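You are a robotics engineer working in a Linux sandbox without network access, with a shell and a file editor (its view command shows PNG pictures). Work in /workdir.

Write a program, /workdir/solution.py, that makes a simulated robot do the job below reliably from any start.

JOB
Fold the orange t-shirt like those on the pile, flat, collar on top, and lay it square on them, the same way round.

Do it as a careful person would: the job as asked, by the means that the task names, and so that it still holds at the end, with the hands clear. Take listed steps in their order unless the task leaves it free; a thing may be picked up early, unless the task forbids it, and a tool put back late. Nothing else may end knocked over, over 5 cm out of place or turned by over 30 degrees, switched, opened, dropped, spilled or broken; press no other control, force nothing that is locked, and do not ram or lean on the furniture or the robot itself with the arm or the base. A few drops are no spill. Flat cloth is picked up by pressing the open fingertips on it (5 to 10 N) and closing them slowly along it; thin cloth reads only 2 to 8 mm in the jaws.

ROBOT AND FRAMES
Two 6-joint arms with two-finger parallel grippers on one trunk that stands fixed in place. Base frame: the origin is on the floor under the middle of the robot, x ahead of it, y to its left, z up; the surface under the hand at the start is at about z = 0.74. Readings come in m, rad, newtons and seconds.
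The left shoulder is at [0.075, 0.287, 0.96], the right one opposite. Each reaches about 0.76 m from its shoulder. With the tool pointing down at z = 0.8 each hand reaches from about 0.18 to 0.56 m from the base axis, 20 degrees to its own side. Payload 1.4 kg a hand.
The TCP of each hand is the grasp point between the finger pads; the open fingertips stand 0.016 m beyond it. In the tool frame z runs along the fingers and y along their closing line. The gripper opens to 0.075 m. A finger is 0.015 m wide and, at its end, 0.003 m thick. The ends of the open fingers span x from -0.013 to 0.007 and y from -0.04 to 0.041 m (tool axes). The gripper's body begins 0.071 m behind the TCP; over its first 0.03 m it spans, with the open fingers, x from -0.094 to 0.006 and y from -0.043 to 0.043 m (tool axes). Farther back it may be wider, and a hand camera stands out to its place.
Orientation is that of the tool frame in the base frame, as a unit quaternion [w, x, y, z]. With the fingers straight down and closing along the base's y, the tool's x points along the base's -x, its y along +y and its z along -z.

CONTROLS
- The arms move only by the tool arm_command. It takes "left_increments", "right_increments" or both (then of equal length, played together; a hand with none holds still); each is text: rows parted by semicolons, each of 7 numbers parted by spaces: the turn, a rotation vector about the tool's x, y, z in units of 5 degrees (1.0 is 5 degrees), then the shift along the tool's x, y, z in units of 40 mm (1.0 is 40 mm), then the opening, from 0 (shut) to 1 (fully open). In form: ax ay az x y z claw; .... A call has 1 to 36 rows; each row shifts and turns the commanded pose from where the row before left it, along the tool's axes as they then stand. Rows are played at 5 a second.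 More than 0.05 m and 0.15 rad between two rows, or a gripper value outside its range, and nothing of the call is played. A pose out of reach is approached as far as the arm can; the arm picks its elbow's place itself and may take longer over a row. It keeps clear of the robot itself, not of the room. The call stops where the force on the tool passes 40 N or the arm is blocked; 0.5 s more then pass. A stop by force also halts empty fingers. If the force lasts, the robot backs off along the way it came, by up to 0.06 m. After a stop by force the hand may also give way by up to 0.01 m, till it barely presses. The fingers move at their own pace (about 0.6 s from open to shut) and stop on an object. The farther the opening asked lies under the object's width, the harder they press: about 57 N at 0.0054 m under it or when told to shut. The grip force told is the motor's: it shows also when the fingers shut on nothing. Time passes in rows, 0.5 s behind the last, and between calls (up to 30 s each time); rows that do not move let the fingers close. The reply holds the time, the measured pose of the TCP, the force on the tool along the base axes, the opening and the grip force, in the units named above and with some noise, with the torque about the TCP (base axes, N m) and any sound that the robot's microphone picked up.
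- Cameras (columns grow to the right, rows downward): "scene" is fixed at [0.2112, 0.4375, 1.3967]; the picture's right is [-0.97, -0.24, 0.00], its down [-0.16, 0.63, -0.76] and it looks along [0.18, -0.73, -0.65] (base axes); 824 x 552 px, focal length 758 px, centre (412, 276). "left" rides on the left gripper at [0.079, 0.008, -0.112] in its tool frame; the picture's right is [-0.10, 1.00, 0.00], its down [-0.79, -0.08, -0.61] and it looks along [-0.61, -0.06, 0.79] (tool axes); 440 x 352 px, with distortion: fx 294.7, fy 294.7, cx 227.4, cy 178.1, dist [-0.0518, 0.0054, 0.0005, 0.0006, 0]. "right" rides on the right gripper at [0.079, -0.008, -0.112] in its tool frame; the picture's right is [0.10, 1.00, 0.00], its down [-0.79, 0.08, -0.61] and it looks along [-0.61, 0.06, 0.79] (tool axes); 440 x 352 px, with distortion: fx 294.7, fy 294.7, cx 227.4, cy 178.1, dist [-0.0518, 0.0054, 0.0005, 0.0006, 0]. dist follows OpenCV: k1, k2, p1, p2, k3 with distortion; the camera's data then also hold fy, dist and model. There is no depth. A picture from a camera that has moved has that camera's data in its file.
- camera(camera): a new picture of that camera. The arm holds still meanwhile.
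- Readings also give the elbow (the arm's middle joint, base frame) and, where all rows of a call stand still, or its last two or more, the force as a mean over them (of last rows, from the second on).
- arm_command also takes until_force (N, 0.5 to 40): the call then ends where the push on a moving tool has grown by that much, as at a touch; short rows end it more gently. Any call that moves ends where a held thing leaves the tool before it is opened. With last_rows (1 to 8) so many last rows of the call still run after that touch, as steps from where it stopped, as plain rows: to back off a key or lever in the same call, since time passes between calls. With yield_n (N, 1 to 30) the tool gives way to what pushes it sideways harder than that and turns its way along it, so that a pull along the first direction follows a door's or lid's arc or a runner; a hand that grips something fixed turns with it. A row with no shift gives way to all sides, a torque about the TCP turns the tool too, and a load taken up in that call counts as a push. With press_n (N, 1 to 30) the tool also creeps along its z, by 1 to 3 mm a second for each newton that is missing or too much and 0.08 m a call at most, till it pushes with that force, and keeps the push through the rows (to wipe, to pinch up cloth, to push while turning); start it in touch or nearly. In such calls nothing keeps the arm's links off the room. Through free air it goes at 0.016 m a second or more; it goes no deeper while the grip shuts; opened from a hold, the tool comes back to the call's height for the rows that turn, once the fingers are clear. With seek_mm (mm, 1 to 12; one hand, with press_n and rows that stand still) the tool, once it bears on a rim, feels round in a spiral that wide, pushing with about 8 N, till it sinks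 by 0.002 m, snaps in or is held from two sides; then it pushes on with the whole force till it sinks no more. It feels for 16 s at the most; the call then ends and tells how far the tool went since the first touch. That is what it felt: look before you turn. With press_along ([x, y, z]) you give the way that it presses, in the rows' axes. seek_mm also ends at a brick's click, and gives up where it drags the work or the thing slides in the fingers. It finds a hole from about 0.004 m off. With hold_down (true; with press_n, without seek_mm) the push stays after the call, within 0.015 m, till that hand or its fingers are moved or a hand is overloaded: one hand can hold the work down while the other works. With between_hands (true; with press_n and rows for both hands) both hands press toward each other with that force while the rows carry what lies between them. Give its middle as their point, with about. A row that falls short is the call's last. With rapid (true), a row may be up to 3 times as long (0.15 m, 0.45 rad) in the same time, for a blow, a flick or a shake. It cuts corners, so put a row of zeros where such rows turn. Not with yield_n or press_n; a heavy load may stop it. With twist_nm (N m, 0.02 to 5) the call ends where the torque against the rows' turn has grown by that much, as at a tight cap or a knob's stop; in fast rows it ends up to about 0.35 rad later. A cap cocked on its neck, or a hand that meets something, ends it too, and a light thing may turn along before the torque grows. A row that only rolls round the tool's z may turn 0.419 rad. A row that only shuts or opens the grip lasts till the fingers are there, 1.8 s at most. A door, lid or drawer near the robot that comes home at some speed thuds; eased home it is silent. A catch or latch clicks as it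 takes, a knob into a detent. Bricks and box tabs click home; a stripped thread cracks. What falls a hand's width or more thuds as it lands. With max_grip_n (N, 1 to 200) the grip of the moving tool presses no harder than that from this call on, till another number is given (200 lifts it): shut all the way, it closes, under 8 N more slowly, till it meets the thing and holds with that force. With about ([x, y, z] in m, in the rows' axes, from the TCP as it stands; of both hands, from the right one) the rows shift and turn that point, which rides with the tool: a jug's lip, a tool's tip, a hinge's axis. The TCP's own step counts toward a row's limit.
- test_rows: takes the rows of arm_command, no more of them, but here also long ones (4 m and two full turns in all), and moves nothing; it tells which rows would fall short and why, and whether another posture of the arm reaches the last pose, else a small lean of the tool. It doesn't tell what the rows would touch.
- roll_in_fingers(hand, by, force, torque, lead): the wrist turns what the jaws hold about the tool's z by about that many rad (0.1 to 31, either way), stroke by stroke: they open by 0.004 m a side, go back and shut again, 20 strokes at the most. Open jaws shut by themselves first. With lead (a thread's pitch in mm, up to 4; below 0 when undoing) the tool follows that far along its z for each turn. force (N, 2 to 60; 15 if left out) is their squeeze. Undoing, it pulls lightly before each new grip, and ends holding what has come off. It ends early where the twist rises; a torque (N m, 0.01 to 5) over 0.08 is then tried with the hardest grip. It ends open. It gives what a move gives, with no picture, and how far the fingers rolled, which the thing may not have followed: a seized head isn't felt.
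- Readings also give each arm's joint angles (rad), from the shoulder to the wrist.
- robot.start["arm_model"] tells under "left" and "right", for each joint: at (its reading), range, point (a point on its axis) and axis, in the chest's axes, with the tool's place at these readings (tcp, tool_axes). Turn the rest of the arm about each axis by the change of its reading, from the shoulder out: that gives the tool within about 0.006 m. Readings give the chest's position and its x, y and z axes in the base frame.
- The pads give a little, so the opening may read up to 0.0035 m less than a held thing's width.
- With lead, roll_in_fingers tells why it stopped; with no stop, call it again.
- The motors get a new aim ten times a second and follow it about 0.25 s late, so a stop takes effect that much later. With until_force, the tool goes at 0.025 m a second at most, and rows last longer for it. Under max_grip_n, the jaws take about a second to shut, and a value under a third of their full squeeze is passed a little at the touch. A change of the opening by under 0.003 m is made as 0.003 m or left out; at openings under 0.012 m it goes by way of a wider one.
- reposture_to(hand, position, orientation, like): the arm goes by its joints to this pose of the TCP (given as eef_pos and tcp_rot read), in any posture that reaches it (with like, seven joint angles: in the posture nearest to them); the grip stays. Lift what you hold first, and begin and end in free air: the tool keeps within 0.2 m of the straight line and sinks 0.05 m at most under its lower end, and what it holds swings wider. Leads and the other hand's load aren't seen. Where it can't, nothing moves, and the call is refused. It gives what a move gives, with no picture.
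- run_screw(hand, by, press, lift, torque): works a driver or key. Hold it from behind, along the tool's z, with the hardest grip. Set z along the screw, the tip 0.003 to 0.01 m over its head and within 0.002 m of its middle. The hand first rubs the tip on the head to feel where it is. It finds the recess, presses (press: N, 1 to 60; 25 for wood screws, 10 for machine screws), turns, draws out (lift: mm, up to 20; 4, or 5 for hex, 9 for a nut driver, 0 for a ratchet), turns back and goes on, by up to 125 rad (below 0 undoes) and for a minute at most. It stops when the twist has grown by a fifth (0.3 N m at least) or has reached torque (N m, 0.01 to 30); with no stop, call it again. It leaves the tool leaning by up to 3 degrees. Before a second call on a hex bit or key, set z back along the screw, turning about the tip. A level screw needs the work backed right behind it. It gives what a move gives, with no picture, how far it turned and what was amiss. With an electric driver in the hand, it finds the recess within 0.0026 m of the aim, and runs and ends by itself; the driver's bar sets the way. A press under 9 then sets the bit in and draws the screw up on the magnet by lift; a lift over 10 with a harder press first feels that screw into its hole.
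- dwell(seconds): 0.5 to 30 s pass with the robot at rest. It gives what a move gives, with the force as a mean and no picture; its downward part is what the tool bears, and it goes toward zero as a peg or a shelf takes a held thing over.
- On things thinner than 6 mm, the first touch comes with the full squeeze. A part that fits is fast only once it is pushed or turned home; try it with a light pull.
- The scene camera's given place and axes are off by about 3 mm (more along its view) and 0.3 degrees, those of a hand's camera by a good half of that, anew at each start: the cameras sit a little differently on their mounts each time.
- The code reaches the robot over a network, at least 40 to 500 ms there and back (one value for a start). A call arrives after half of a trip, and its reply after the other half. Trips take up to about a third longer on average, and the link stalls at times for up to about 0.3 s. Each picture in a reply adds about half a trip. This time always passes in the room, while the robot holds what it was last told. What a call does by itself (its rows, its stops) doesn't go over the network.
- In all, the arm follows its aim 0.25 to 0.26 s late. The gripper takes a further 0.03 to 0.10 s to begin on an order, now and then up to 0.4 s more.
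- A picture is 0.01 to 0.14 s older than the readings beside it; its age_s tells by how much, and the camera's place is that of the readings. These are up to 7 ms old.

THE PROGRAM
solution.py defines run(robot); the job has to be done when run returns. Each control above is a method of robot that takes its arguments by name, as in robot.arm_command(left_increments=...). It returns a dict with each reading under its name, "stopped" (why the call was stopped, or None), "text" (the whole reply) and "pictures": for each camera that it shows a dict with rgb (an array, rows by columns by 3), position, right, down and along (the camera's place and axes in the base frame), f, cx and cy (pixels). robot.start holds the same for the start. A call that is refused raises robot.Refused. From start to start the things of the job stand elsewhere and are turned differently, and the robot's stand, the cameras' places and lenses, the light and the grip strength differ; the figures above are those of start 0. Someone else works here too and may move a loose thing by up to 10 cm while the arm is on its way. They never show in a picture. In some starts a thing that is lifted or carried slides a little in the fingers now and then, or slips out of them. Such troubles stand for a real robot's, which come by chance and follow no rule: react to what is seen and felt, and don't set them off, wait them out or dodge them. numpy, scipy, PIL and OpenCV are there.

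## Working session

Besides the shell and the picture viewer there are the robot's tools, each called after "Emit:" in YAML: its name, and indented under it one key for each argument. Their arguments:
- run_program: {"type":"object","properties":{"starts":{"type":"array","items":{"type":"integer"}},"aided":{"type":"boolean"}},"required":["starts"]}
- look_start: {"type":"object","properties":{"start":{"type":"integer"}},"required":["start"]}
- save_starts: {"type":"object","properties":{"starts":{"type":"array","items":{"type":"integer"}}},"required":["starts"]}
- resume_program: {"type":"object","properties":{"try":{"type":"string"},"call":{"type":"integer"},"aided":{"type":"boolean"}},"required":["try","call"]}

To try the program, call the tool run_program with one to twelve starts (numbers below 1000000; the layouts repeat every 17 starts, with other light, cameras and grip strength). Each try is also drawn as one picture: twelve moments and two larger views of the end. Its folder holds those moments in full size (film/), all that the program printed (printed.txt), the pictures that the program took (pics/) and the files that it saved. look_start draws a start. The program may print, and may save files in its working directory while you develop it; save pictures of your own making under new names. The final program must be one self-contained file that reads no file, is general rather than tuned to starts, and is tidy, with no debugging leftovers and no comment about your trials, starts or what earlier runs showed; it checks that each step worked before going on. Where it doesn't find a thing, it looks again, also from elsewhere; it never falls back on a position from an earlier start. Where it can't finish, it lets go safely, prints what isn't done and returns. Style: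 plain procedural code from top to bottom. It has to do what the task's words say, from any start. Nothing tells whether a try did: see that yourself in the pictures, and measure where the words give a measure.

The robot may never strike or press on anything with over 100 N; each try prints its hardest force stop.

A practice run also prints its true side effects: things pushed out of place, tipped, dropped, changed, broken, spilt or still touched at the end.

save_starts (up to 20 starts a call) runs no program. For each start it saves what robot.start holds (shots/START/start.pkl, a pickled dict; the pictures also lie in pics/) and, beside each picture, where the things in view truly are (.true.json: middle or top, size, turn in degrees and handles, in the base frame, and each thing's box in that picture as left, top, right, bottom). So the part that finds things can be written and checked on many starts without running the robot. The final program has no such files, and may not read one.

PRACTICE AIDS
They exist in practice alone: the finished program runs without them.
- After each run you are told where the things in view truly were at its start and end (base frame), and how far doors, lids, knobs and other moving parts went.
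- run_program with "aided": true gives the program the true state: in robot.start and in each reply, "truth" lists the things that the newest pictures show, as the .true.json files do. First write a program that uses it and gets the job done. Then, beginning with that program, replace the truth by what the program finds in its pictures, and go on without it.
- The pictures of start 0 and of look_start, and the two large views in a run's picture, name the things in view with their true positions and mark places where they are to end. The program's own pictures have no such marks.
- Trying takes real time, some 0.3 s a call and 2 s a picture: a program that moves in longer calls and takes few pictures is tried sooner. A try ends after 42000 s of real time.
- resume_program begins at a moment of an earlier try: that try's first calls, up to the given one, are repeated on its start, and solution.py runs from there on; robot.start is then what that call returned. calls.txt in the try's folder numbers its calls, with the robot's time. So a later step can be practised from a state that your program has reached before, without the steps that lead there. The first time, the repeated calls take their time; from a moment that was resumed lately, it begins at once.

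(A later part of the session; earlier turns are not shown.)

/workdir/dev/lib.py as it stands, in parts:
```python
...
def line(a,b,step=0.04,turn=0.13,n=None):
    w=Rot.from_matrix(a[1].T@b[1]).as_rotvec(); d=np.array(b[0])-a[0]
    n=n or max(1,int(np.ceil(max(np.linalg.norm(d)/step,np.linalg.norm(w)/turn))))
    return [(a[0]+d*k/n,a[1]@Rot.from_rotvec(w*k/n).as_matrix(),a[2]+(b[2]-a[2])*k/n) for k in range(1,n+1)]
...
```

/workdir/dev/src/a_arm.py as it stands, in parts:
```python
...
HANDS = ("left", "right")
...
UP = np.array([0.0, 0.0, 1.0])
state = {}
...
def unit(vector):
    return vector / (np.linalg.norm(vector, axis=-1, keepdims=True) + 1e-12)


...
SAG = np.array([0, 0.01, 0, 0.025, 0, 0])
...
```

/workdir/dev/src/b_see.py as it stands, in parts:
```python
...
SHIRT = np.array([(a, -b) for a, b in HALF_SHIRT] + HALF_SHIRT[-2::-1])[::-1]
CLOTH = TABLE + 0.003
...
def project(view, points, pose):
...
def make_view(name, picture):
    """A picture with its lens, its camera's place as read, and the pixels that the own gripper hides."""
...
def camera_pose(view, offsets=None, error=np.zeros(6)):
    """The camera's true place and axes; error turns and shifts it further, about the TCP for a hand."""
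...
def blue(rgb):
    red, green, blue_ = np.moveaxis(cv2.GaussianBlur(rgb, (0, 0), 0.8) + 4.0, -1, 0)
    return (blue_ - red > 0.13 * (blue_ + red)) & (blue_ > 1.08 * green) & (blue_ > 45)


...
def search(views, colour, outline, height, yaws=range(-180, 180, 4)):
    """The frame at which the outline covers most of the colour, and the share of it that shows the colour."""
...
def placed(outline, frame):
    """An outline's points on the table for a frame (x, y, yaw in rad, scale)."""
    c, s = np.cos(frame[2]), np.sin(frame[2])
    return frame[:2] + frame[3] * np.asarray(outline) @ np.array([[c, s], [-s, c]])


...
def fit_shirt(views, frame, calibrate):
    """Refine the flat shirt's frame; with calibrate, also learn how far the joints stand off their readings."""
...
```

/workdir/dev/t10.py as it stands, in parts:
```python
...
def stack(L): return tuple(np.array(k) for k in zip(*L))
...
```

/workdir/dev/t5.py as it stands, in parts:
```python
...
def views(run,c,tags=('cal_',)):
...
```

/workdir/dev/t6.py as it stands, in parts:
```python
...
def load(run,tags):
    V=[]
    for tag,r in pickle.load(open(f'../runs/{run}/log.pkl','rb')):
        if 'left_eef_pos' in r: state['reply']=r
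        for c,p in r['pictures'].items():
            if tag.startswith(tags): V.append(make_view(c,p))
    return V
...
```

```bash
cd /workdir/dev/src; for f in x10.py x11.py x12.py x15.py; do echo "=== $f"; cat $f; done; cat ../fake.py ../env.py ../mont.py ../crop.py
```

```text
=== x10.py
def pp(paths):
    for h,p in paths.items(): print('     ',h,[(round(bearing(-k[1][:,0]*[1,1,0])),round(np.degrees(np.arccos(-k[1][2,2]))),round(bearing(k[1][:,2]))) for k in p])
    return paths
def job():
    for h in HANDS:
        state['local'][h]=np.zeros(3); state['push'][h]=np.zeros(3); state['command'][h]=to_command(h,parked(h))
    frame,shape=state['strip']; yaw=np.degrees(frame[2]); outline=strip_outline(shape)
    corners={'left':outline[2],'right':outline[-3]}
    held={h:corners[h]-[0.022,0.022*SIDE[h]] for h in HANDS}; print(held)
    G=plan_pinches({h:(placed(held[h],frame),yaw+180+45*SIDE[h]) for h in HANDS},0.055,(2,8,0.5))
    travel(pp({h:[p] for h,p in over(G,0.07).items()}) and over(G,0.07))
    move({h:hover(G[h],0.032) for h in HANDS}) or 1/0
    for h in HANDS: settle(h,placed(outline,frame),TABLE+0.006,0.012)
    pinch(G); move({h:[pinch_pose(G[h],TABLE,0.0)] for h in HANDS})
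    for h in HANDS: take_view(h)
    start=held['left'][0]; end=0.02; middle=(start+end)/2; r=(start-end)/2
    def goal(h,a,z,f,g=0.0):
        y=yaw-SIDE[h]*(45+90*f)
        return np.r_[placed([a,held[h][1]+0.004*SIDE[h]*min(1,3*f)],frame),TABLE+z],tool(y,40-25*f),g
    way=[(start-0.002,0.02,0),(start-0.015,0.05,0.05),(start-0.05,0.075,0.2),(start-0.1,0.085,0.4),(start-0.16,0.085,0.6),(start-0.22,0.085,0.8),(start-0.28,0.085,0.9),(end+0.1,0.075,1),(end+0.05,0.06,1),(end+0.015,0.04,1),(end,0.02,1)]
    P=pp(plan({h:[goal(h,*k) for k in way] for h in HANDS}))
    move({h:P[h][:7] for h in HANDS},0.035) or 1/0; show()
    move({h:P[h][7:] for h in HANDS},0.035) or 1/0; show()
    for h in HANDS: make_up_lag(h)
    move(pp(plan({h:brush_off(*goal(h,*way[-1])[:2],heading(yaw+180-45*SIDE[h])) for h in HANDS})))
    travel({h:parked(h) for h in HANDS}); show()
    look_at('left',np.array([0.35,0])); show()
=== x11.py
def job():
    hand='left'
    def at(x,y,yaw,z): return np.array([x,y,z]),tool(yaw),OPEN
    A=np.array([0.335,-0.002,-150]); B=np.array([0.42,0.02,30])
    travel({hand:pose_near(hand,*at(*A,0.85))}); move({hand:[pose_near(hand,*at(*A,0.8))]*2}); make_up_lag(hand)
    move(plan({hand:[at(*A,z) for z in (0.78,0.76,0.748,0.742)]})); show(); take_view(hand)
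    for f0,f1 in ((0,0.5),(0.5,1)):
        move(plan({hand:[at(*(A+(B-A)*f),0.742) for f in np.linspace(f0,f1,12)[1:]]}),0.025); show()
    take_view(hand)
    move(plan({hand:[at(*B,0.79),at(*B,0.85)]}))
    look_at('left',B[:2]); show()
=== x12.py
def job():
    hand='left'
    frame=np.array([0.318,0.0405,np.radians(-10),1]); yaw=np.degrees(frame[2]); deep=0.042
    G=plan_pinches({hand:(placed([0.118,0.103-deep],frame),yaw-90)},0.07); g=G[hand]
    travel(over(G,0.09)); move({hand:hover(g,0.05)}); make_up_lag(hand)
    pinch(G); move({hand:[pinch_pose(g,TABLE,0.0)]})
    take_view(hand)
    P=np.array([0.515,0.451,np.radians(18),1]); py=18
    def goal(p,z,y): return np.r_[p,z],tool(y),0.0
    a=g['spot']; b=placed([-0.004,-0.21],P)
    move(plan({hand:[goal(a+(b-a)*f,0.755,yaw+(py-yaw)*f) for f in np.linspace(0,1,8)]}),0.03) or 1/0; show()
    for way in ([(-0.19,0.785),(-0.165,0.81),(-0.135,0.825),(-0.1,0.83),(-0.06,0.84)],[(-0.02,0.85)],[(0.01,0.855)],[(0.036,0.855)],[(0.052,0.83),(0.064,0.80)]):
        move(plan({hand:[goal(placed([-0.004,y],P),z,py) for y,z in way]}),0.03) or 1/0; show()
    take_view(hand)
    out=[(np.r_[placed([-0.004,y],P),z],tool(py),g) for y,z,g in ((0.064,0.8,0.0),(0.085,0.8,0.045),(0.085,0.805,0.045),(0.09,0.83,0.045),(0.09,0.88,0.045))]
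    move(plan({hand:out}),0.03)
    look_at(hand,P[:2]); show()
=== x15.py
def job():
    travel({h:parked(h) for h in HANDS})
    views=[take_view('scene')]
    for h in HANDS:
        views.append(look_at(h,np.array([0.45,-0.03])))
        travel({h:(np.array([0.27,0.07*SIDE[h],0.96]),tool(0),OPEN)}); views.append(take_view(h))
        travel({h:parked(h)})
    frame,match=search(views,orange,SHIRT,CLOTH); print('coarse',frame,match)
    frame,miss=fit_shirt(views,frame,True); state['frame']=frame
    print('fine',frame,{h:np.degrees(o).round(1) for h,o in state['offsets'].items()},[round(float((k<0.004).mean()),2) for k in miss])
    print('true',true_frame(truth(state['robot'].start)['orange t-shirt']))
    views.append(look_at('left',np.array([0.43,0.4])))
    box=np.array([[-.122,-.107],[.122,-.107],[.122,.107],[-.122,.107]])
    P,match=search(views,blue,box,0.78,range(-45,45,3)); print('pile',P,match)
    views.append(look_at('left',P[:2],1.16))
    print([(k['name'],k['centre'],k['yaw']+90) for k in truth().values() if 'yaw' in k])
    travel({'left':parked('left')})
    pickle.dump(views,open('views.pkl','wb'))
# dry run: a stand-in robot that follows commands exactly and draws the flat shirt, to catch crashes and bad rows
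import sys,pickle,runpy,numpy as np,cv2
from scipy.spatial.transform import Rotation as Rot
sys.path.insert(0,'/workdir/dev'); from vis0 import truths,project,frame; from camerr import OUT
def RR(q): return Rot.from_quat([*q[1:],q[0]]).as_matrix()
class Fake:
    Refused=RuntimeError
    def __init__(s,i):
        s.start=pickle.load(open(f'/workdir/shots/{i}/start.pkl','rb')); s.T=truths(i); s.c={}; s.start['truth']=list(s.T.values()); s.r=dict(s.start); s.r['text']='t: 0'; s.r['pictures']={}
    def arm_command(s,**k):
        r=dict(s.r); r['stopped']=None; n=0
        for h in ('left','right'):
            if h+'_increments' not in k: continue
            p=s.c.get(h,np.array(r[h+'_eef_pos'])); q=r[h+'_tcp_rot']; R=Rot.from_quat([*q[1:],q[0]]); rows=k[h+'_increments'].split(';'); n=len(rows); assert n<=36
            for row in rows:
                a=np.array(row.split(),float); assert np.linalg.norm(a[:3])*np.radians(5)<0.1501 and np.linalg.norm(a[3:6])*0.04<0.0501 and 0<=a[6]<=1,(h,row)
                p=p+R.apply(a[3:6]*0.04); R=R*Rot.from_rotvec(np.radians(a[:3]*5))
            s.c[h]=p.copy(); p[2]=max(p[2],0.761); q=R.as_quat(); r[h+'_eef_pos']=list(p); r[h+'_tcp_rot']=[q[3],*q[:3]]; r[h+'_finger_gap']=max(0.004,a[6]*0.075)
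        r['t']+=0.2*n+0.7; s.r=r; return r
    def camera(s,camera):
        p=dict(s.start['pictures'][camera])
        if camera!='scene':
            P0,R0,P1,R1=np.array(s.start[camera+'_eef_pos']),RR(s.start[camera+'_tcp_rot']),np.array(s.r[camera+'_eef_pos']),RR(s.r[camera+'_tcp_rot']); Q=R1@R0.T
            p['position']=P1+Q@(p['position']-P0)
            for k in ('right','down','along'): p[k]=Q@p[k]
        o,u,v=frame(s.T['orange t-shirt']); O=np.vstack([np.linspace(a,b,20) for a,b in zip(OUT,np.roll(OUT,-1,0))]); W=np.c_[o+O@np.array([u,v]),np.full(len(O),0.743)]
        im=np.full(p['rgb'].shape,140,'u1'); cv2.fillPoly(im,[np.clip(project(p,W),-5000,5000).astype('i4')],(220,120,60)); p['rgb']=im
        return {'pictures':{camera:p},'truth':s.start['truth']}
if __name__=='__main__':
    G=runpy.run_path('/workdir/solution.py'); f=Fake(int(sys.argv[1]))
    if G.get('RESUME'):
        import base64; st=pickle.loads(base64.b64decode(G['RESUME'][1])); f.r=dict(f.r); f.pic0=dict(f.start); f.start=dict(f.start)
        for h,(p,R,g) in st['command'].items():
            q=Rot.from_matrix(R).as_quat(); f.r[h+'_eef_pos']=list(p); f.r[h+'_tcp_rot']=[q[3],*q[:3]]
    G['run'](f)
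import sys,pickle,numpy as np
for f in ('a_arm','b_see','c_cloth'): exec(open(f'/workdir/dev/src/{f}.py').read())
np.set_printoptions(precision=3,suppress=True,linewidth=170)
state.update(offsets={h:SAG.copy() for h in HANDS},local={h:np.zeros(3) for h in HANDS},push={h:np.zeros(3) for h in HANDS})
import sys,cv2,numpy as np,glob,os
# mont.py out cols height files...
out,cols,H=sys.argv[1],int(sys.argv[2]),int(sys.argv[3]); ims=[]
for f in sys.argv[4:]:
    im=cv2.imread(f); im=cv2.resize(im,(round(im.shape[1]*H/im.shape[0]),H),interpolation=cv2.INTER_AREA if H<im.shape[0] else cv2.INTER_CUBIC)
    cv2.putText(im,os.path.basename(f)[:-4],(4,16),0,0.55,(0,255,255),1,cv2.LINE_AA); ims.append(im)
rows=[np.hstack(ims[i:i+cols]) for i in range(0,len(ims),cols)]
W=max(r.shape[1] for r in rows)
cv2.imwrite(out,np.vstack([np.pad(r,((0,0),(0,W-r.shape[1]),(0,0))) for r in rows]))
import sys,cv2,numpy as np,os
# crop.py out cols size files... : square crops round the orange
out,cols,S=sys.argv[1],int(sys.argv[2]),int(sys.argv[3]); ims=[]
for f in sys.argv[4:]:
    im=cv2.imread(f); b,g,r=np.moveaxis(cv2.GaussianBlur(im,(0,0),1)+4.0,-1,0); m=((r-g>0.2*(r+g))&(r>1.8*b)).astype('u1')
    n,l,st,_=cv2.connectedComponentsWithStats(m)
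    if n>1:
        big=[k for k in range(1,n) if st[k,4]>0.25*st[1:,4].max()]; ys,xs=np.nonzero(np.isin(l,big)); c=np.array([xs.min()+xs.max(),ys.min()+ys.max()])/2; h=max(np.ptp(xs),np.ptp(ys))*0.65+10
    else: c=np.array(im.shape[1::-1])/2; h=max(c)
    k=S/2/h; im=cv2.warpAffine(im,np.array([[k,0,S/2-k*c[0]],[0,k,S/2-k*c[1]]]),(S,S),flags=cv2.INTER_CUBIC)
    cv2.putText(im,f.split('/')[-3][:12]+' '+os.path.basename(f)[:-4],(4,16),0,0.5,(0,255,255),1,cv2.LINE_AA); ims.append(im)
rows=[np.hstack(ims[i:i+cols]) for i in range(0,len(ims),cols)]; W=max(r.shape[1] for r in rows)
cv2.imwrite(out,np.vstack([np.pad(r,((0,0),(0,W-r.shape[1]),(0,0))) for r in rows]))
```

```bash
cd /workdir; ls runs; ls runs/028_start13 runs/028_start13/pics; cat dev/src/x13.py dev/src/x14.py
```

```text
002_start1
003_start9
004_start7
005_start7
006_start13
006_start7
006_start9
007_start15
008_start15
009_start15
010_start15
011_start15
012_start15
013_start15
014_start15
015_start15
016_start15
017_start15
018_start15
019_start15
020_start15
021_start15
022_start15
023_start15
024_start15
025_start15
026_start15
027_start15
028_start0
028_start1
028_start10
028_start13
028_start14
028_start16
028_start2
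028_start3
028_start4
028_start5
028_start6
028_start8
runs/028_start13:
calls.txt
film
film.png
log.pkl
pics
printed.txt
solution.py
state.pkl
views.pkl

runs/028_start13/pics:
000_left.json
000_left.png
000_right.json
000_right.png
000_scene.json
000_scene.png
002_scene.json
002_scene.png
004_left.json
004_left.png
007_left.json
007_left.png
011_right.json
011_right.png
013_right.json
013_right.png
018_left.json
018_left.png
020_left.json
020_left.png
def job():
    hand='left'
    P=np.array([0.515,0.451,np.radians(18),1]); py=18
    def at(a,c,yaw,z,g=OPEN): return np.r_[placed([a,c],P),z],tool(py+yaw),g
    A=np.array([-0.005,-0.005,5]); B=np.array([-0.008,0.03,-1])
    travel({hand:pose_near(hand,*at(*A,0.89))}); move({hand:[pose_near(hand,*at(*A,0.84))]*2}); make_up_lag(hand)
    move(plan({hand:[at(*A,z) for z in (0.82,0.80,0.789,0.783)]}))
    move(plan({hand:[at(*(A+(B-A)*f),0.783) for f in np.linspace(0,1,4)[1:]]}),0.025)
    move(plan({hand:[at(*B,0.82),at(*B,0.87)]})); show()
    look_at(hand,P[:2]); show()
    for c in (-0.06,0.06):
        travel({hand:pose_near(hand,*at(-0.1,c,0,0.86))}); make_up_lag(hand)
        move(plan({hand:[at(-0.1,c,0,z) for z in (0.83,0.80,0.789,0.783,0.783,0.81,0.86)]})); show()
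    look_at(hand,P[:2]); show()
def job():
    for h in HANDS:
        state['local'][h]=np.zeros(3); state['push'][h]=np.zeros(3); state['command'][h]=to_command(h,parked(h))
    frame,shape=state['strip']
    hand='left'
    def at(x,y,yaw,z): return np.array([x,y,z]),tool(yaw),OPEN
    A=np.array([0.465,-0.002,-91]); B=np.array([0.405,0.07,-82])
    travel({hand:pose_near(hand,*at(*A,0.85))}); move({hand:[pose_near(hand,*at(*A,0.79))]*2}); make_up_lag(hand)
    move(plan({hand:[at(*A,z) for z in (0.76,0.746,0.74)]}))
    move(plan({hand:[at(*(A+(B-A)*f),0.74) for f in np.linspace(0,1,6)[1:]]}),0.025)
    move(plan({hand:[at(*B,0.77),at(*B,0.85)]}))
    travel({hand:parked(hand)}); show()
    views=[look_at('right',B[:2])]; show()
    f,s,miss=fit_outline(views,frame+[-0.06,0.03,0.15,0],strip_outline,[0.015]*6+[0.01]*3,TABLE+0.006); print(f,s,placed([0.246,0],f))
```

```bash
cd /workdir; python3 dev/mont.py /tmp/m.png 4 280 $(for s in 0 1 2 3 4 5 6 8 10 13 14 16; do ls runs/028_start$s/pics/*scene.png | tail -1; done)
python3 dev/mont.py /tmp/m2.png 4 330 $(for s in 0 1 2 3 4 5 6 8 10 13 14 16; do ls runs/028_start$s/pics/*left.png | tail -1; done)
```

```text
(no output)
```

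View /tmp/m.png

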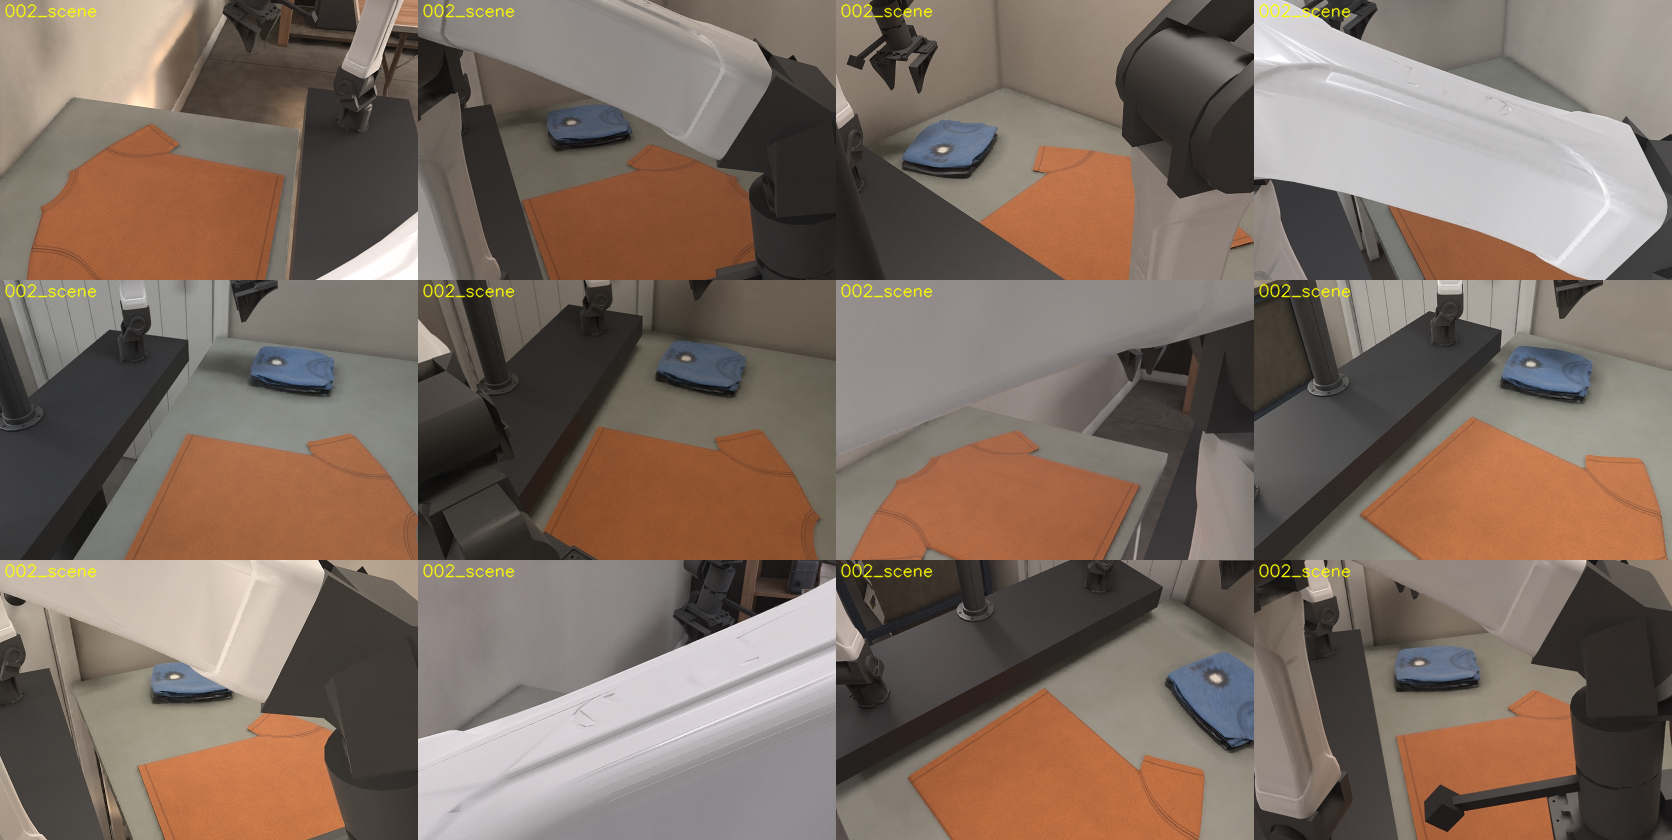

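View /tmp/m2.png

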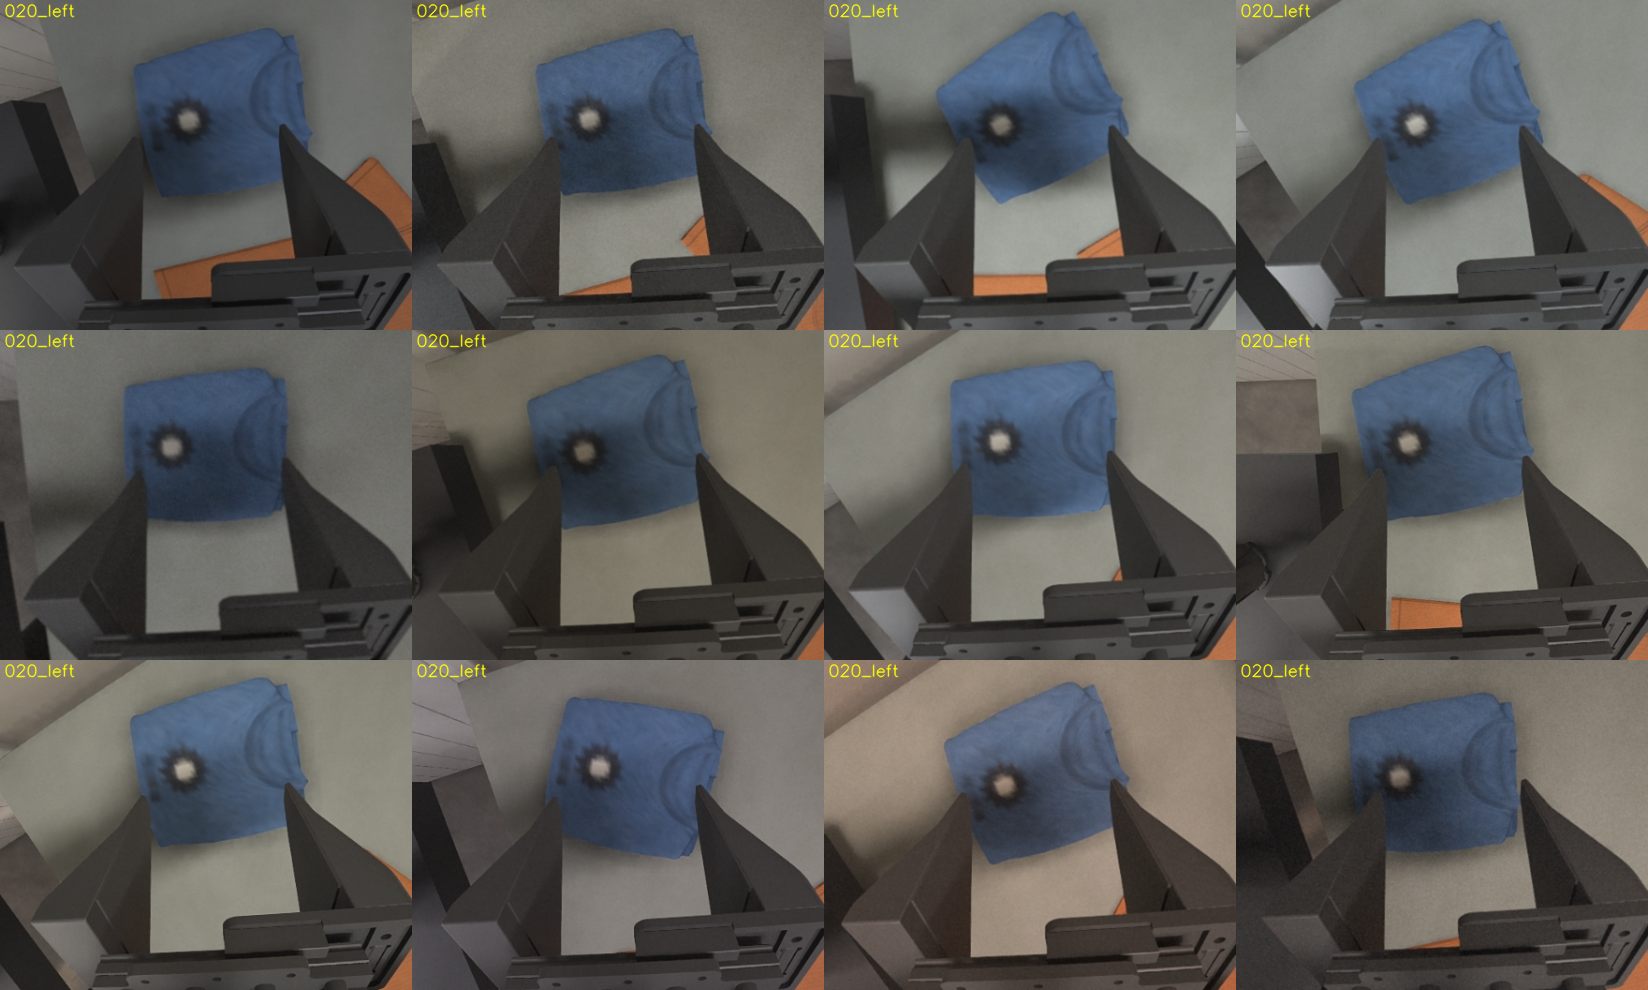

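```bash
cd /workdir/dev; cat > t13.py <<'E'
from env import *
def ortho(views,z,x0=0.1,x1=0.9,y0=-0.5,y1=0.75,px=0.0025):
    G=np.stack(np.meshgrid(np.arange(x1,x0,-px),np.arange(y1,y0,-px),indexing='ij'),-1); P=np.concatenate([G,np.full((*G.shape[:2],1),z)],-1)
    out=np.zeros((*G.shape[:2],3),'u1'); best=np.zeros(G.shape[:2])
    for v in views:
        pose=camera_pose(v); pix=project(v,P,pose).astype('f4')
        im=cv2.remap(v['rgb'],pix[...,0],pix[...,1],cv2.INTER_LINEAR); ok=cv2.remap((~v['hidden']).astype('u1'),pix[...,0],pix[...,1],cv2.INTER_NEAREST)>0
        q=ok*(unit(P-pose[0])@pose[1][:,2]>0.6)*(1.5+unit(P-pose[0])@-UP)
        out[q>best]=im[q>best]; best=np.maximum(best,q)
    for x in np.arange(0.2,0.9,0.1): cv2.line(out,(0,round((x1-x)/px)),(8,round((x1-x)/px)),(255,255,0))
    cv2.line(out,(0,round((x1-0.2)/px)),(999,round((x1-0.2)/px)),(255,255,0)); cv2.line(out,(round(y1/px),0),(round(y1/px),999),(255,255,0))
    return out
if __name__=='__main__':
  ims=[]
  for s in (0,1,2,3,4,5,6,8,10,13,14,16):
    V=pickle.load(open(f'../runs/028_start{s}/views.pkl','rb')); S=pickle.load(open(f'../runs/028_start{s}/state.pkl','rb'))['end']; state.update(S)
    im=ortho(V[1:],0.742); cv2.putText(im,str(s),(4,16),0,0.6,(255,255,0),1); ims.append(im)
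  cv2.imwrite('/tmp/m.png',np.vstack([np.hstack(ims[i:i+3]) for i in range(0,12,3)])[...,::-1])
E
python3 t13.py
```

```text
(no output)
```

View /tmp/m.png

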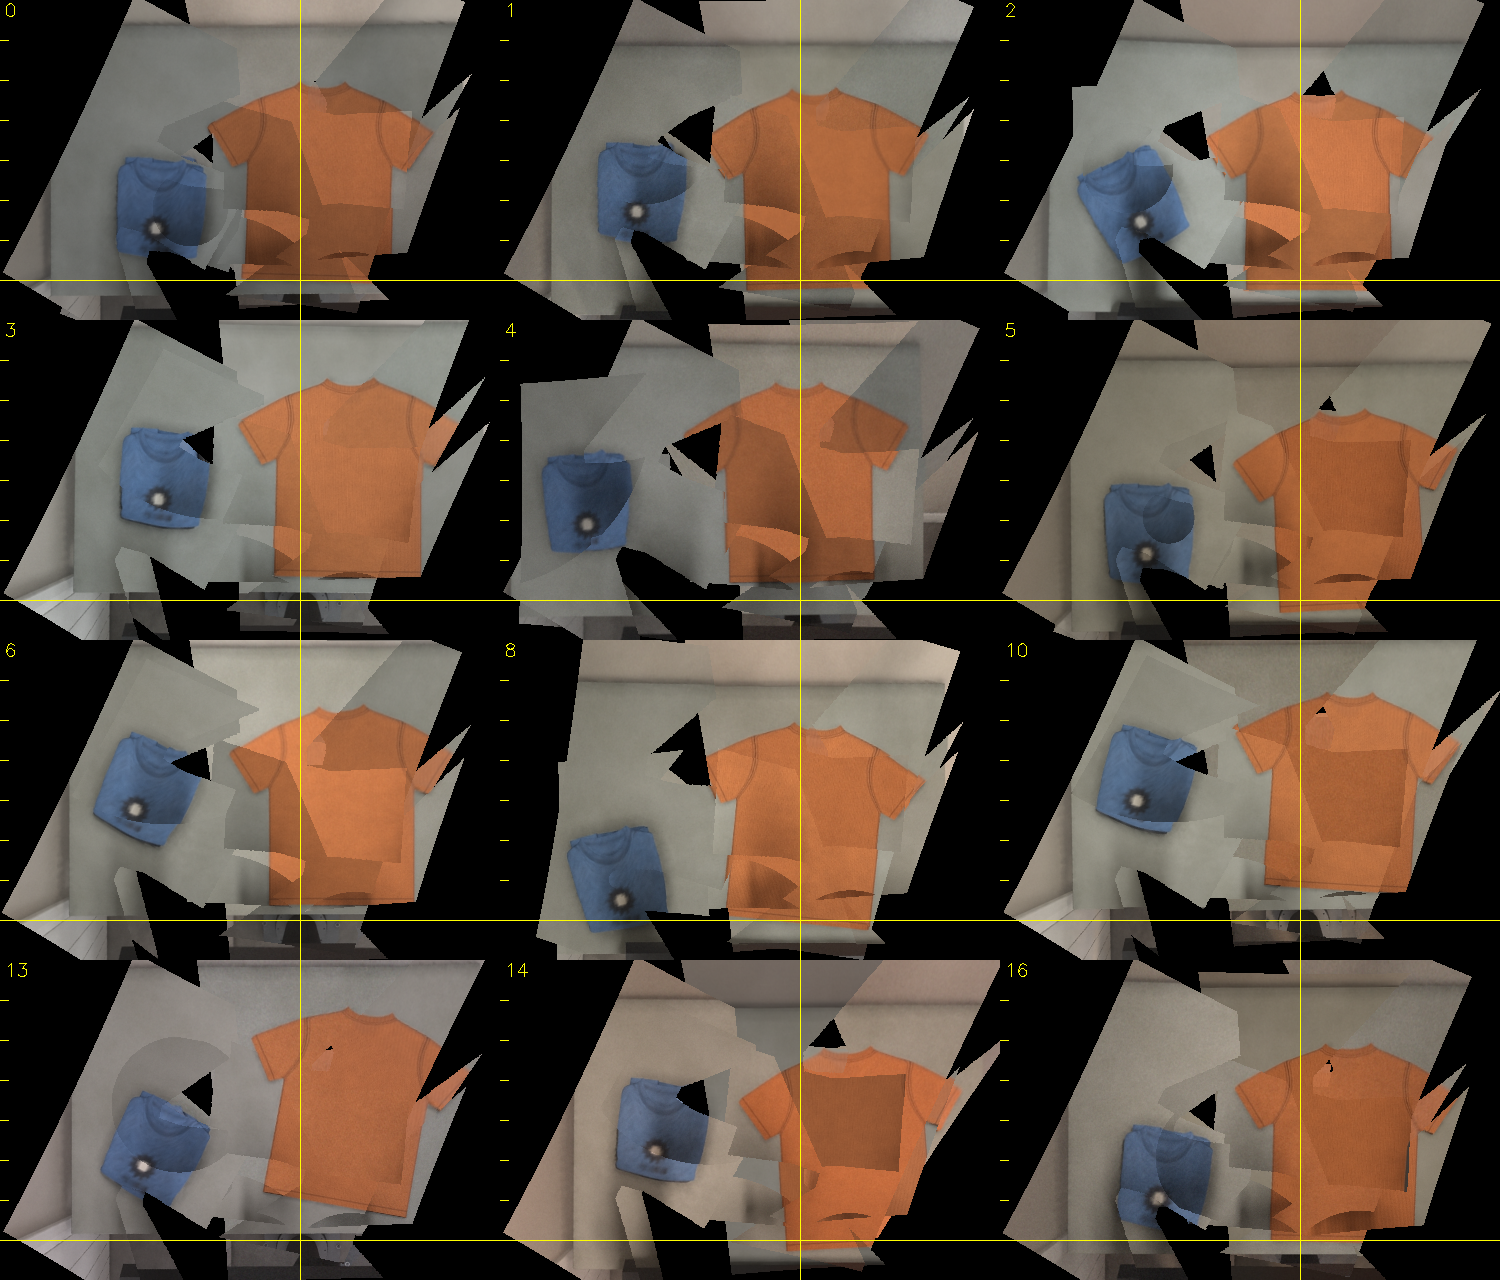

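```bash
cd /workdir/dev; cat > t14.py <<'E'
from env import *
def true_frame(t):
    c=np.array(t['own_corners'])[:,:2]; o=(c[0]+c[1])/2; v=(c[1]-c[0])+(c[2]-c[3]); return np.r_[o,np.arctan2(-v[0],v[1]),1]
import json
ims=[]
for s in (0,1,2,3,4,5,6,8,10,13,14,16):
    V=pickle.load(open(f'../runs/028_start{s}/views.pkl','rb')); st=pickle.load(open(f'../shots/{s}/start.pkl','rb'))
    L=pickle.load(open(f'../runs/028_start{s}/log.pkl','rb')); T={}
    for n,tag,r in L: T.update({t['name']:t for t in r.get('truth',[])})
    tf=true_frame(T['orange t-shirt']); state['offsets']={h:SAG.copy() for h in HANDS}
    f0,m=search(V[1:5],orange,SHIRT,CLOTH); out=f'{s:2} m={m:.2f}'
    pile=[t for t in T.values() if 'blue' in t['name']][0]
    for sc in ([],[V[0]],[make_view('scene',st['pictures']['scene'])]):
        state['offsets']={h:SAG.copy() for h in HANDS}
        f,miss=fit_shirt(V[1:5]+sc,f0,True); e=f-tf
        out+=f" | {e[0]*1e3:3.0f} {e[1]*1e3:3.0f} {np.degrees(e[2]):4.1f} s={f[3]:.3f} n={(miss[-1]<0.004).sum()}/{len(miss[-1])}"
    print(out)
    G=np.stack(np.meshgrid(np.arange(0.16,-0.16,-0.001),np.arange(0.16,-0.16,-0.001),indexing='ij'),-1)
    P=np.concatenate([placed(G,np.r_[pile['centre'][:2],np.radians(pile['yaw']+90),1]),np.full((*G.shape[:2],1),0.773)],-1)
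    pix=project(V[-1],P,camera_pose(V[-1])).astype('f4'); im=cv2.remap(V[-1]['rgb'],pix[...,0],pix[...,1],cv2.INTER_LINEAR)
    mk=cv2.remap(blue(V[-1]['rgb']).astype('u1'),pix[...,0],pix[...,1],cv2.INTER_NEAREST)
    cv2.drawContours(im,cv2.findContours(mk,cv2.RETR_LIST,cv2.CHAIN_APPROX_NONE)[0],-1,(0,255,0),1)
    cv2.rectangle(im,(160-107,160-122),(160+107,160+122),(255,255,0),1); ims.append(im)
print(pile)
cv2.imwrite('/tmp/m.png',np.vstack([np.hstack(ims[i:i+4]) for i in range(0,12,4)])[...,::-1])
S=pickle.load(open('../runs/010_start15/state.pkl','rb')); print(S['strip'])
E
python3 t14.py
```

```text
 0 m=0.84 |   5  -5  0.4 s=0.992 n=89/102 |   1  -3  0.3 s=0.992 n=177/222 |   1  -3  0.3 s=0.992 n=138/255
 1 m=0.88 |  -4  -1 -0.1 s=0.993 n=69/69 |  -2  -1 -0.1 s=0.993 n=123/177 |  -2  -1 -0.1 s=0.993 n=134/207
 2 m=0.84 |  -0  -5  0.1 s=0.991 n=74/81 |   1  -4  0.1 s=0.992 n=89/180 |   1  -4 -0.0 s=0.992 n=122/239
 3 m=0.86 |   6  -5 -0.3 s=0.993 n=112/117 |   4  -5 -0.3 s=0.992 n=20/104 |   3  -2 -0.3 s=0.990 n=103/155
 4 m=0.88 |   0  -1 -0.0 s=0.990 n=106/106 |   1  -1  0.2 s=0.992 n=142/158 |   1  -1  0.2 s=0.992 n=142/159
 5 m=0.84 |   4  -3  0.3 s=0.993 n=81/87 |   2  -4  0.4 s=0.994 n=163/183 |   2  -3  0.3 s=0.994 n=124/220
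 6 m=0.88 |  -4   1 -0.4 s=0.989 n=109/109 |  -2   1 -0.2 s=0.993 n=176/179 |  -2   1 -0.2 s=0.992 n=138/186
 8 m=0.82 |   1  -1 -0.4 s=0.992 n=85/94 |   2  -3 -0.0 s=0.993 n=157/178 |   3  -3 -0.0 s=0.993 n=149/199
10 m=0.77 |  15  -3  0.9 s=0.990 n=128/139 |  13  -4  0.9 s=0.989 n=79/166 |  13  -4  0.8 s=0.989 n=123/154
13 m=0.79 |   2   1  0.4 s=0.990 n=117/118 |   2   1  0.4 s=0.990 n=0/0 |   2   3  0.3 s=0.991 n=160/229
14 m=0.78 |   3  -4 -0.1 s=0.996 n=74/82 |   0  -4 -0.1 s=0.996 n=171/171 |   1  -4  0.1 s=0.996 n=135/232
16 m=0.87 | -10   5 -1.0 s=0.991 n=73/76 |  -2   3 -0.5 s=0.992 n=109/278 |  -2   1 -0.3 s=0.993 n=144/173
{'name': 'folded blue t-shirt', 'centre': [0.356, 0.334, 0.771], 'size': [0.215, 0.244, 0.021], 'yaw': -98.0, 'tilt': 0, 'foot_top_z': [0.761, 0.781]}
(array([ 0.219,  0.002, -0.017,  0.989]), array([ 0.001,  0.003, -0.004,  0.001,  0.001, -0.007, -0.001,  0.   ,  0.   ]))
```

View /tmp/m.png

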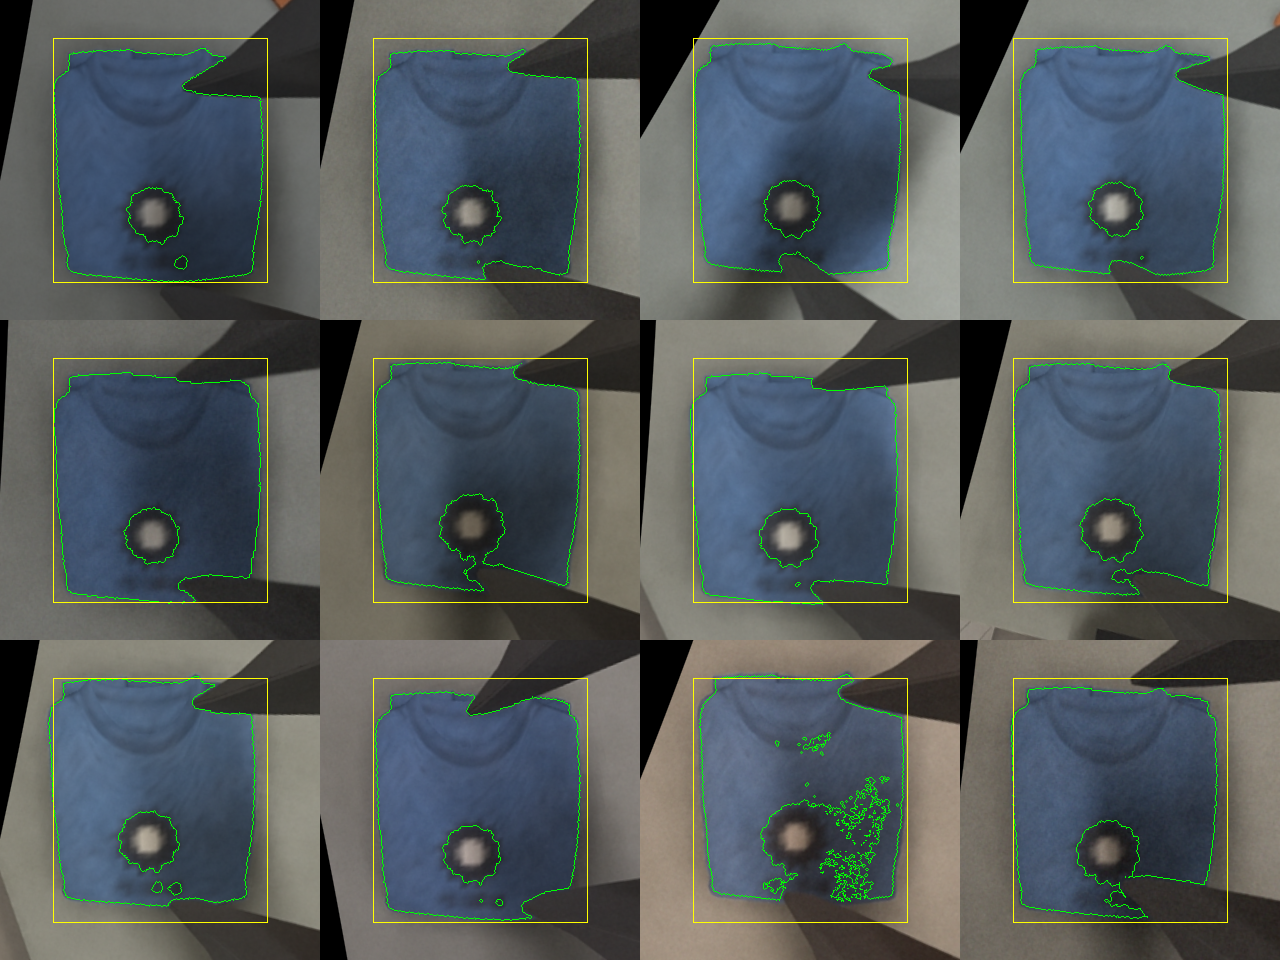

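```bash
cd /workdir; f=runs/010_start15/solution.py; sed -n '/^def plan_pinch/,/^def pinch_pose/p;/^def job/,$p' $f | cut -c1-200 | head -70; grep -E "settle|pinch|touch" runs/010_start15/printed.txt | cut -c1-170 | head -40; tail -5 runs/025_start15/printed.txt | cut -c1-600
```

```text
def plan_pinch(hand, spot, inward, yaw, gap=0.042, swing=48, other=None, lean=0):
    """A pinch of an edge: one finger stands on spot, and the other one, outside the edge, closes toward it."""
    change, tilt = (a.ravel() for a in np.meshgrid(np.arange(-swing, swing + 1, 3), np.arange(-33, 49, 3)))
    yaw = np.radians(yaw + change)
    across = turn(np.radians(change)[:, None] * UP) @ inward
    axes = (turn(np.radians(1 + lean) * np.cross(across, UP)) @ turn(yaw[:, None] * UP)
            @ turn(np.radians(tilt)[:, None] * [0, -1, 0]) @ tool(0))
    good = True
    for height, opening in ((-0.006, gap), (0.03, gap), (-0.006, 0.0)):
        tips = np.r_[spot, TABLE + height] - across * opening / 2
        good = good & within_reach(hand, tcp_for(tips, axes, opening), axes, opening, TABLE - 0.004, other)
    if not good.any():
        raise Trouble(f"the {hand} hand cannot pinch at {np.round(spot, 2)}")
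    best = np.where(good, np.abs(change) + np.abs(tilt), 999).argmin()
    print("   pinch", hand, np.round(spot, 3), "yaw", np.degrees(yaw[best]).round(), "change", change[best], "tilt", tilt[best])
    return {"hand": hand, "spot": np.array(spot), "axes": axes[best], "across": across[best], "gap": gap}


def pinch_pose(grasp, height, gap=None):
def job():
    frame=true_frame(truth()['orange t-shirt']); print(frame)
    travel({h:parked(h) for h in HANDS})
    views=[take_view('scene')]
    for h in HANDS:
        views.append(look_at(h,placed([0.22,0],frame)))
        travel({h:(np.array([0.27,0.07*SIDE[h],0.96]),tool(0),OPEN)}); views.append(take_view(h))
        travel({h:parked(h)})
    frame,miss=fit_shirt(views,frame,True); state['frame']=frame
    print(frame,{h:np.degrees(o).round(1) for h,o in state['offsets'].items()},[round(float((k<0.004).mean()),2) for k in miss])
    for side in (1,-1):
        fold_side(side,frame,0.1075)
        travel({h:parked(h) for h in HANDS}); views=[take_view('scene')]
        views.append(look_at('right',placed([0.22,0],frame))); travel({'right':parked('right')})
        if side>0:
            f,_,miss=fit_outline(views,frame,lambda s: SHIRT,[],CLOTH,0.015); print('shirt now',f,[round(float((k<0.004).mean()),2) for k in miss]); frame=f
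    frame,shape,miss=fit_outline(views,frame,strip_outline,[0.015]*6+[0.01]*3,TABLE+0.006); print('strip',frame,shape,[round(float((k<0.004).mean()),2) for k in miss])
    state['strip']=frame,shape
    frame=fold_hem(frame,shape); state['frame']=frame
    travel({h:parked(h) for h in HANDS}); views=[take_view('scene')]
    look_at('right',placed([0.36,0],frame)); travel({'right':parked('right')})
   pinch right [0.244 0.157] yaw -15.0 change -15 tilt -3
   pinch left [0.602 0.247] yaw -0.0 change 0 tilt 15
[15] settle<fold_side<job camera {'camera': 'right'} w=18
   settle right [-0.  -0.   0.1] [ 2.9 -7.7  0. ] 117 117
[16] pinch<fold_side<job t=30.4 w=23 rows=3 r tip=[0.2547 0.1958 0.7463] err=[ 2.3  0.7 11.3] rot=[ 0.5 -0.3 -0.1] F=[4.7, 1.6, 15.2] gap=0.042 gf=0.0
   touch right 5.9 0.004
[17] pinch<fold_side<job t=32.7 w=42 rows=8 r tip=[0.2474 0.1803 0.7476] err=[0.7 5.7 8.7] rot=[ 1.   0.  -0.2] F=[3.4, 2.9, 11.3] gap=0.002 gf=54.1
[20] settle<fold_side<job camera {'camera': 'left'} w=85
   settle left [ 0.1  0.  -0.2] [ 12.  -10.1   0. ] 76 97
[21] pinch<fold_side<job t=38.3 w=103 rows=3 l tip=[0.5941 0.2735 0.7411] err=[-8.1 -1.5  3.2] rot=[-0.4  1.9  0.3] F=[-2.4, 0.6, 8.1] gap=0.042 gf=0.1
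   touch left -2.0 0.004
[22] pinch<fold_side<job t=39.2 w=117 rows=1 l tip=[0.5969 0.2734 0.7403] err=[-5.5 -1.5  7.4] rot=[-0.5  1.3  0.3] F=[-5.4, 0.7, 11.3] gap=0.042 gf=0.0
   touch left -3.0 0.009
[23] pinch<fold_side<job t=41.6 w=141 rows=8 l tip=[0.6015 0.2563 0.7421] err=[-0.8  2.6  8.7] rot=[ 0.6  0.2 -0.5] F=[-5.4, 2.0, 11.3] gap=0.002 gf=52.4
   pinch left [ 0.238 -0.158] yaw 10.0 change 9 tilt 0
   pinch right [ 0.597 -0.246] yaw 1.0 change 0 tilt 12
[35] settle<fold_side<job camera {'camera': 'left'} w=211
   settle left [ 0.   0.  -0.1] [2.2 3.7 0. ] 125 126
[36] pinch<fold_side<job t=67.2 w=216 rows=3 l tip=[ 0.2394 -0.1915  0.747 ] err=[-3.   2.4 11.1] rot=[0.6 0.7 0.2] F=[2.7, -2.1, 14.7] gap=0.0418 gf=0.0
   touch left 3.8 0.004
[37] pinch<fold_side<job t=69.5 w=233 rows=8 l tip=[ 0.2348 -0.177   0.7482] err=[-4.  -3.6 10.9] rot=[-1.   1.   0.2] F=[2.0, -2.9, 13.3] gap=0.0025 gf=54.0
[40] settle<fold_side<job camera {'camera': 'right'} w=265
   settle right [-0.1  0.1  0.2] [ 4.5  9.8 -0. ] 75 87
[41] pinch<fold_side<job t=74.8 w=277 rows=3 r tip=[ 0.5925 -0.2763  0.7413] err=[-7.8  2.5  5.3] rot=[ 0.3  1.7 -0.3] F=[2.9, 0.5, 10.1] gap=0.042 gf=0.1
   touch right -0.4 0.004
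[42] pinch<fold_side<job t=75.7 w=285 rows=1 r tip=[ 0.5924 -0.2763  0.7399] err=[-7.9  2.4  9. ] rot=[ 0.4  1.8 -0.3] F=[-5.1, 0.0, 11.6] gap=0.042 gf=0.0
   touch right -1.8 0.009
[43] pinch<fold_side<job t=78.1 w=307 rows=8 r tip=[ 0.5984 -0.2598  0.7418] err=[-2.  -2.4  9.6] rot=[-0.5  0.7  0.5] F=[-6.2, -1.5, 12.4] gap=0.002 gf=53.5
   pinch left [0.234 0.087] yaw -1.0 change 0 tilt -3
   pinch right [ 0.232 -0.083] yaw -1.0 change 0 tilt -3
[55] settle<fold_hem<job camera {'camera': 'left'} w=373
   settle left [ 0.1  0.  -0.2] [ 5.3  1.  -0. ] 129 130
[56] settle<fold_hem<job camera {'camera': 'right'} w=374
   settle right [ 0. -0.  0.] [ 4.9 -8.4 -0. ] 114 116
[57] pinch<fold_hem<job t=102.3 w=380 rows=3 l tip=[0.2316 0.1026 0.7404] err=[-6.4  3.3  7.8] rot=[ 0.4  1.7 -0.4] F=[2.2, 4.9, 23.5] gap=0.0455 gf=0.1
[57] pinch<fold_hem<job t=102.3 w=380 rows=3 r tip=[ 0.2322 -0.0949  0.7413] err=[-3.5 -3.   8. ] rot=[-0.4  1.1  0.7] F=[2.3, -3.7, 17.9] gap=0.0457 gf=0.0
   touch left 0.9 0.004
   touch right 2.4 0.004
[58] pinch<fold_hem<job t=104.7 w=405 rows=8 l tip=[0.229  0.083  0.7435] err=[-7.7  7.2 11.3] rot=[ 0.1  2.9 -0.8] F=[1.6, 0.0, 6.5] gap=0.002 gf=53.6
[58] pinch<fold_hem<job t=104.7 w=405 rows=8 r tip=[ 0.2302 -0.0778  0.7433] err=[-5.5 -9.3  9.6] rot=[-0.4  1.8  1. ] F=[2.7, 0.6, 6.2] gap=0.002 gf=45.7
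[105]  t=174.7 w=407 n=6 l tip=[0.497 0.539 0.878] err=[ 3.  1. -7.] F=[ 1.  0. -2.] gap=0.0452 gf=0
[106] travel<look_at t=178.7 w=409 n=15 l tip=[0.469 0.415 1.081] err=[-1.  0. -7.] F=[ 4. -0.  1.] gap=0.075 gf=0
[107] look_at camera {'camera': 'left'} w=409
[108] show camera {'camera': 'scene'} w=410
     [('blue', [0.515, 0.452, 0.771], 18.0, 0), ('grey', [0.517, 0.458, 0.75], 16.0, 0)] [([[0.456, 0.285, 0.775], [0.661, 0.366, 0.797], [0.575, 0.562, 0.794], [0.392, 0.475, 0.793]], 0.829)]
```

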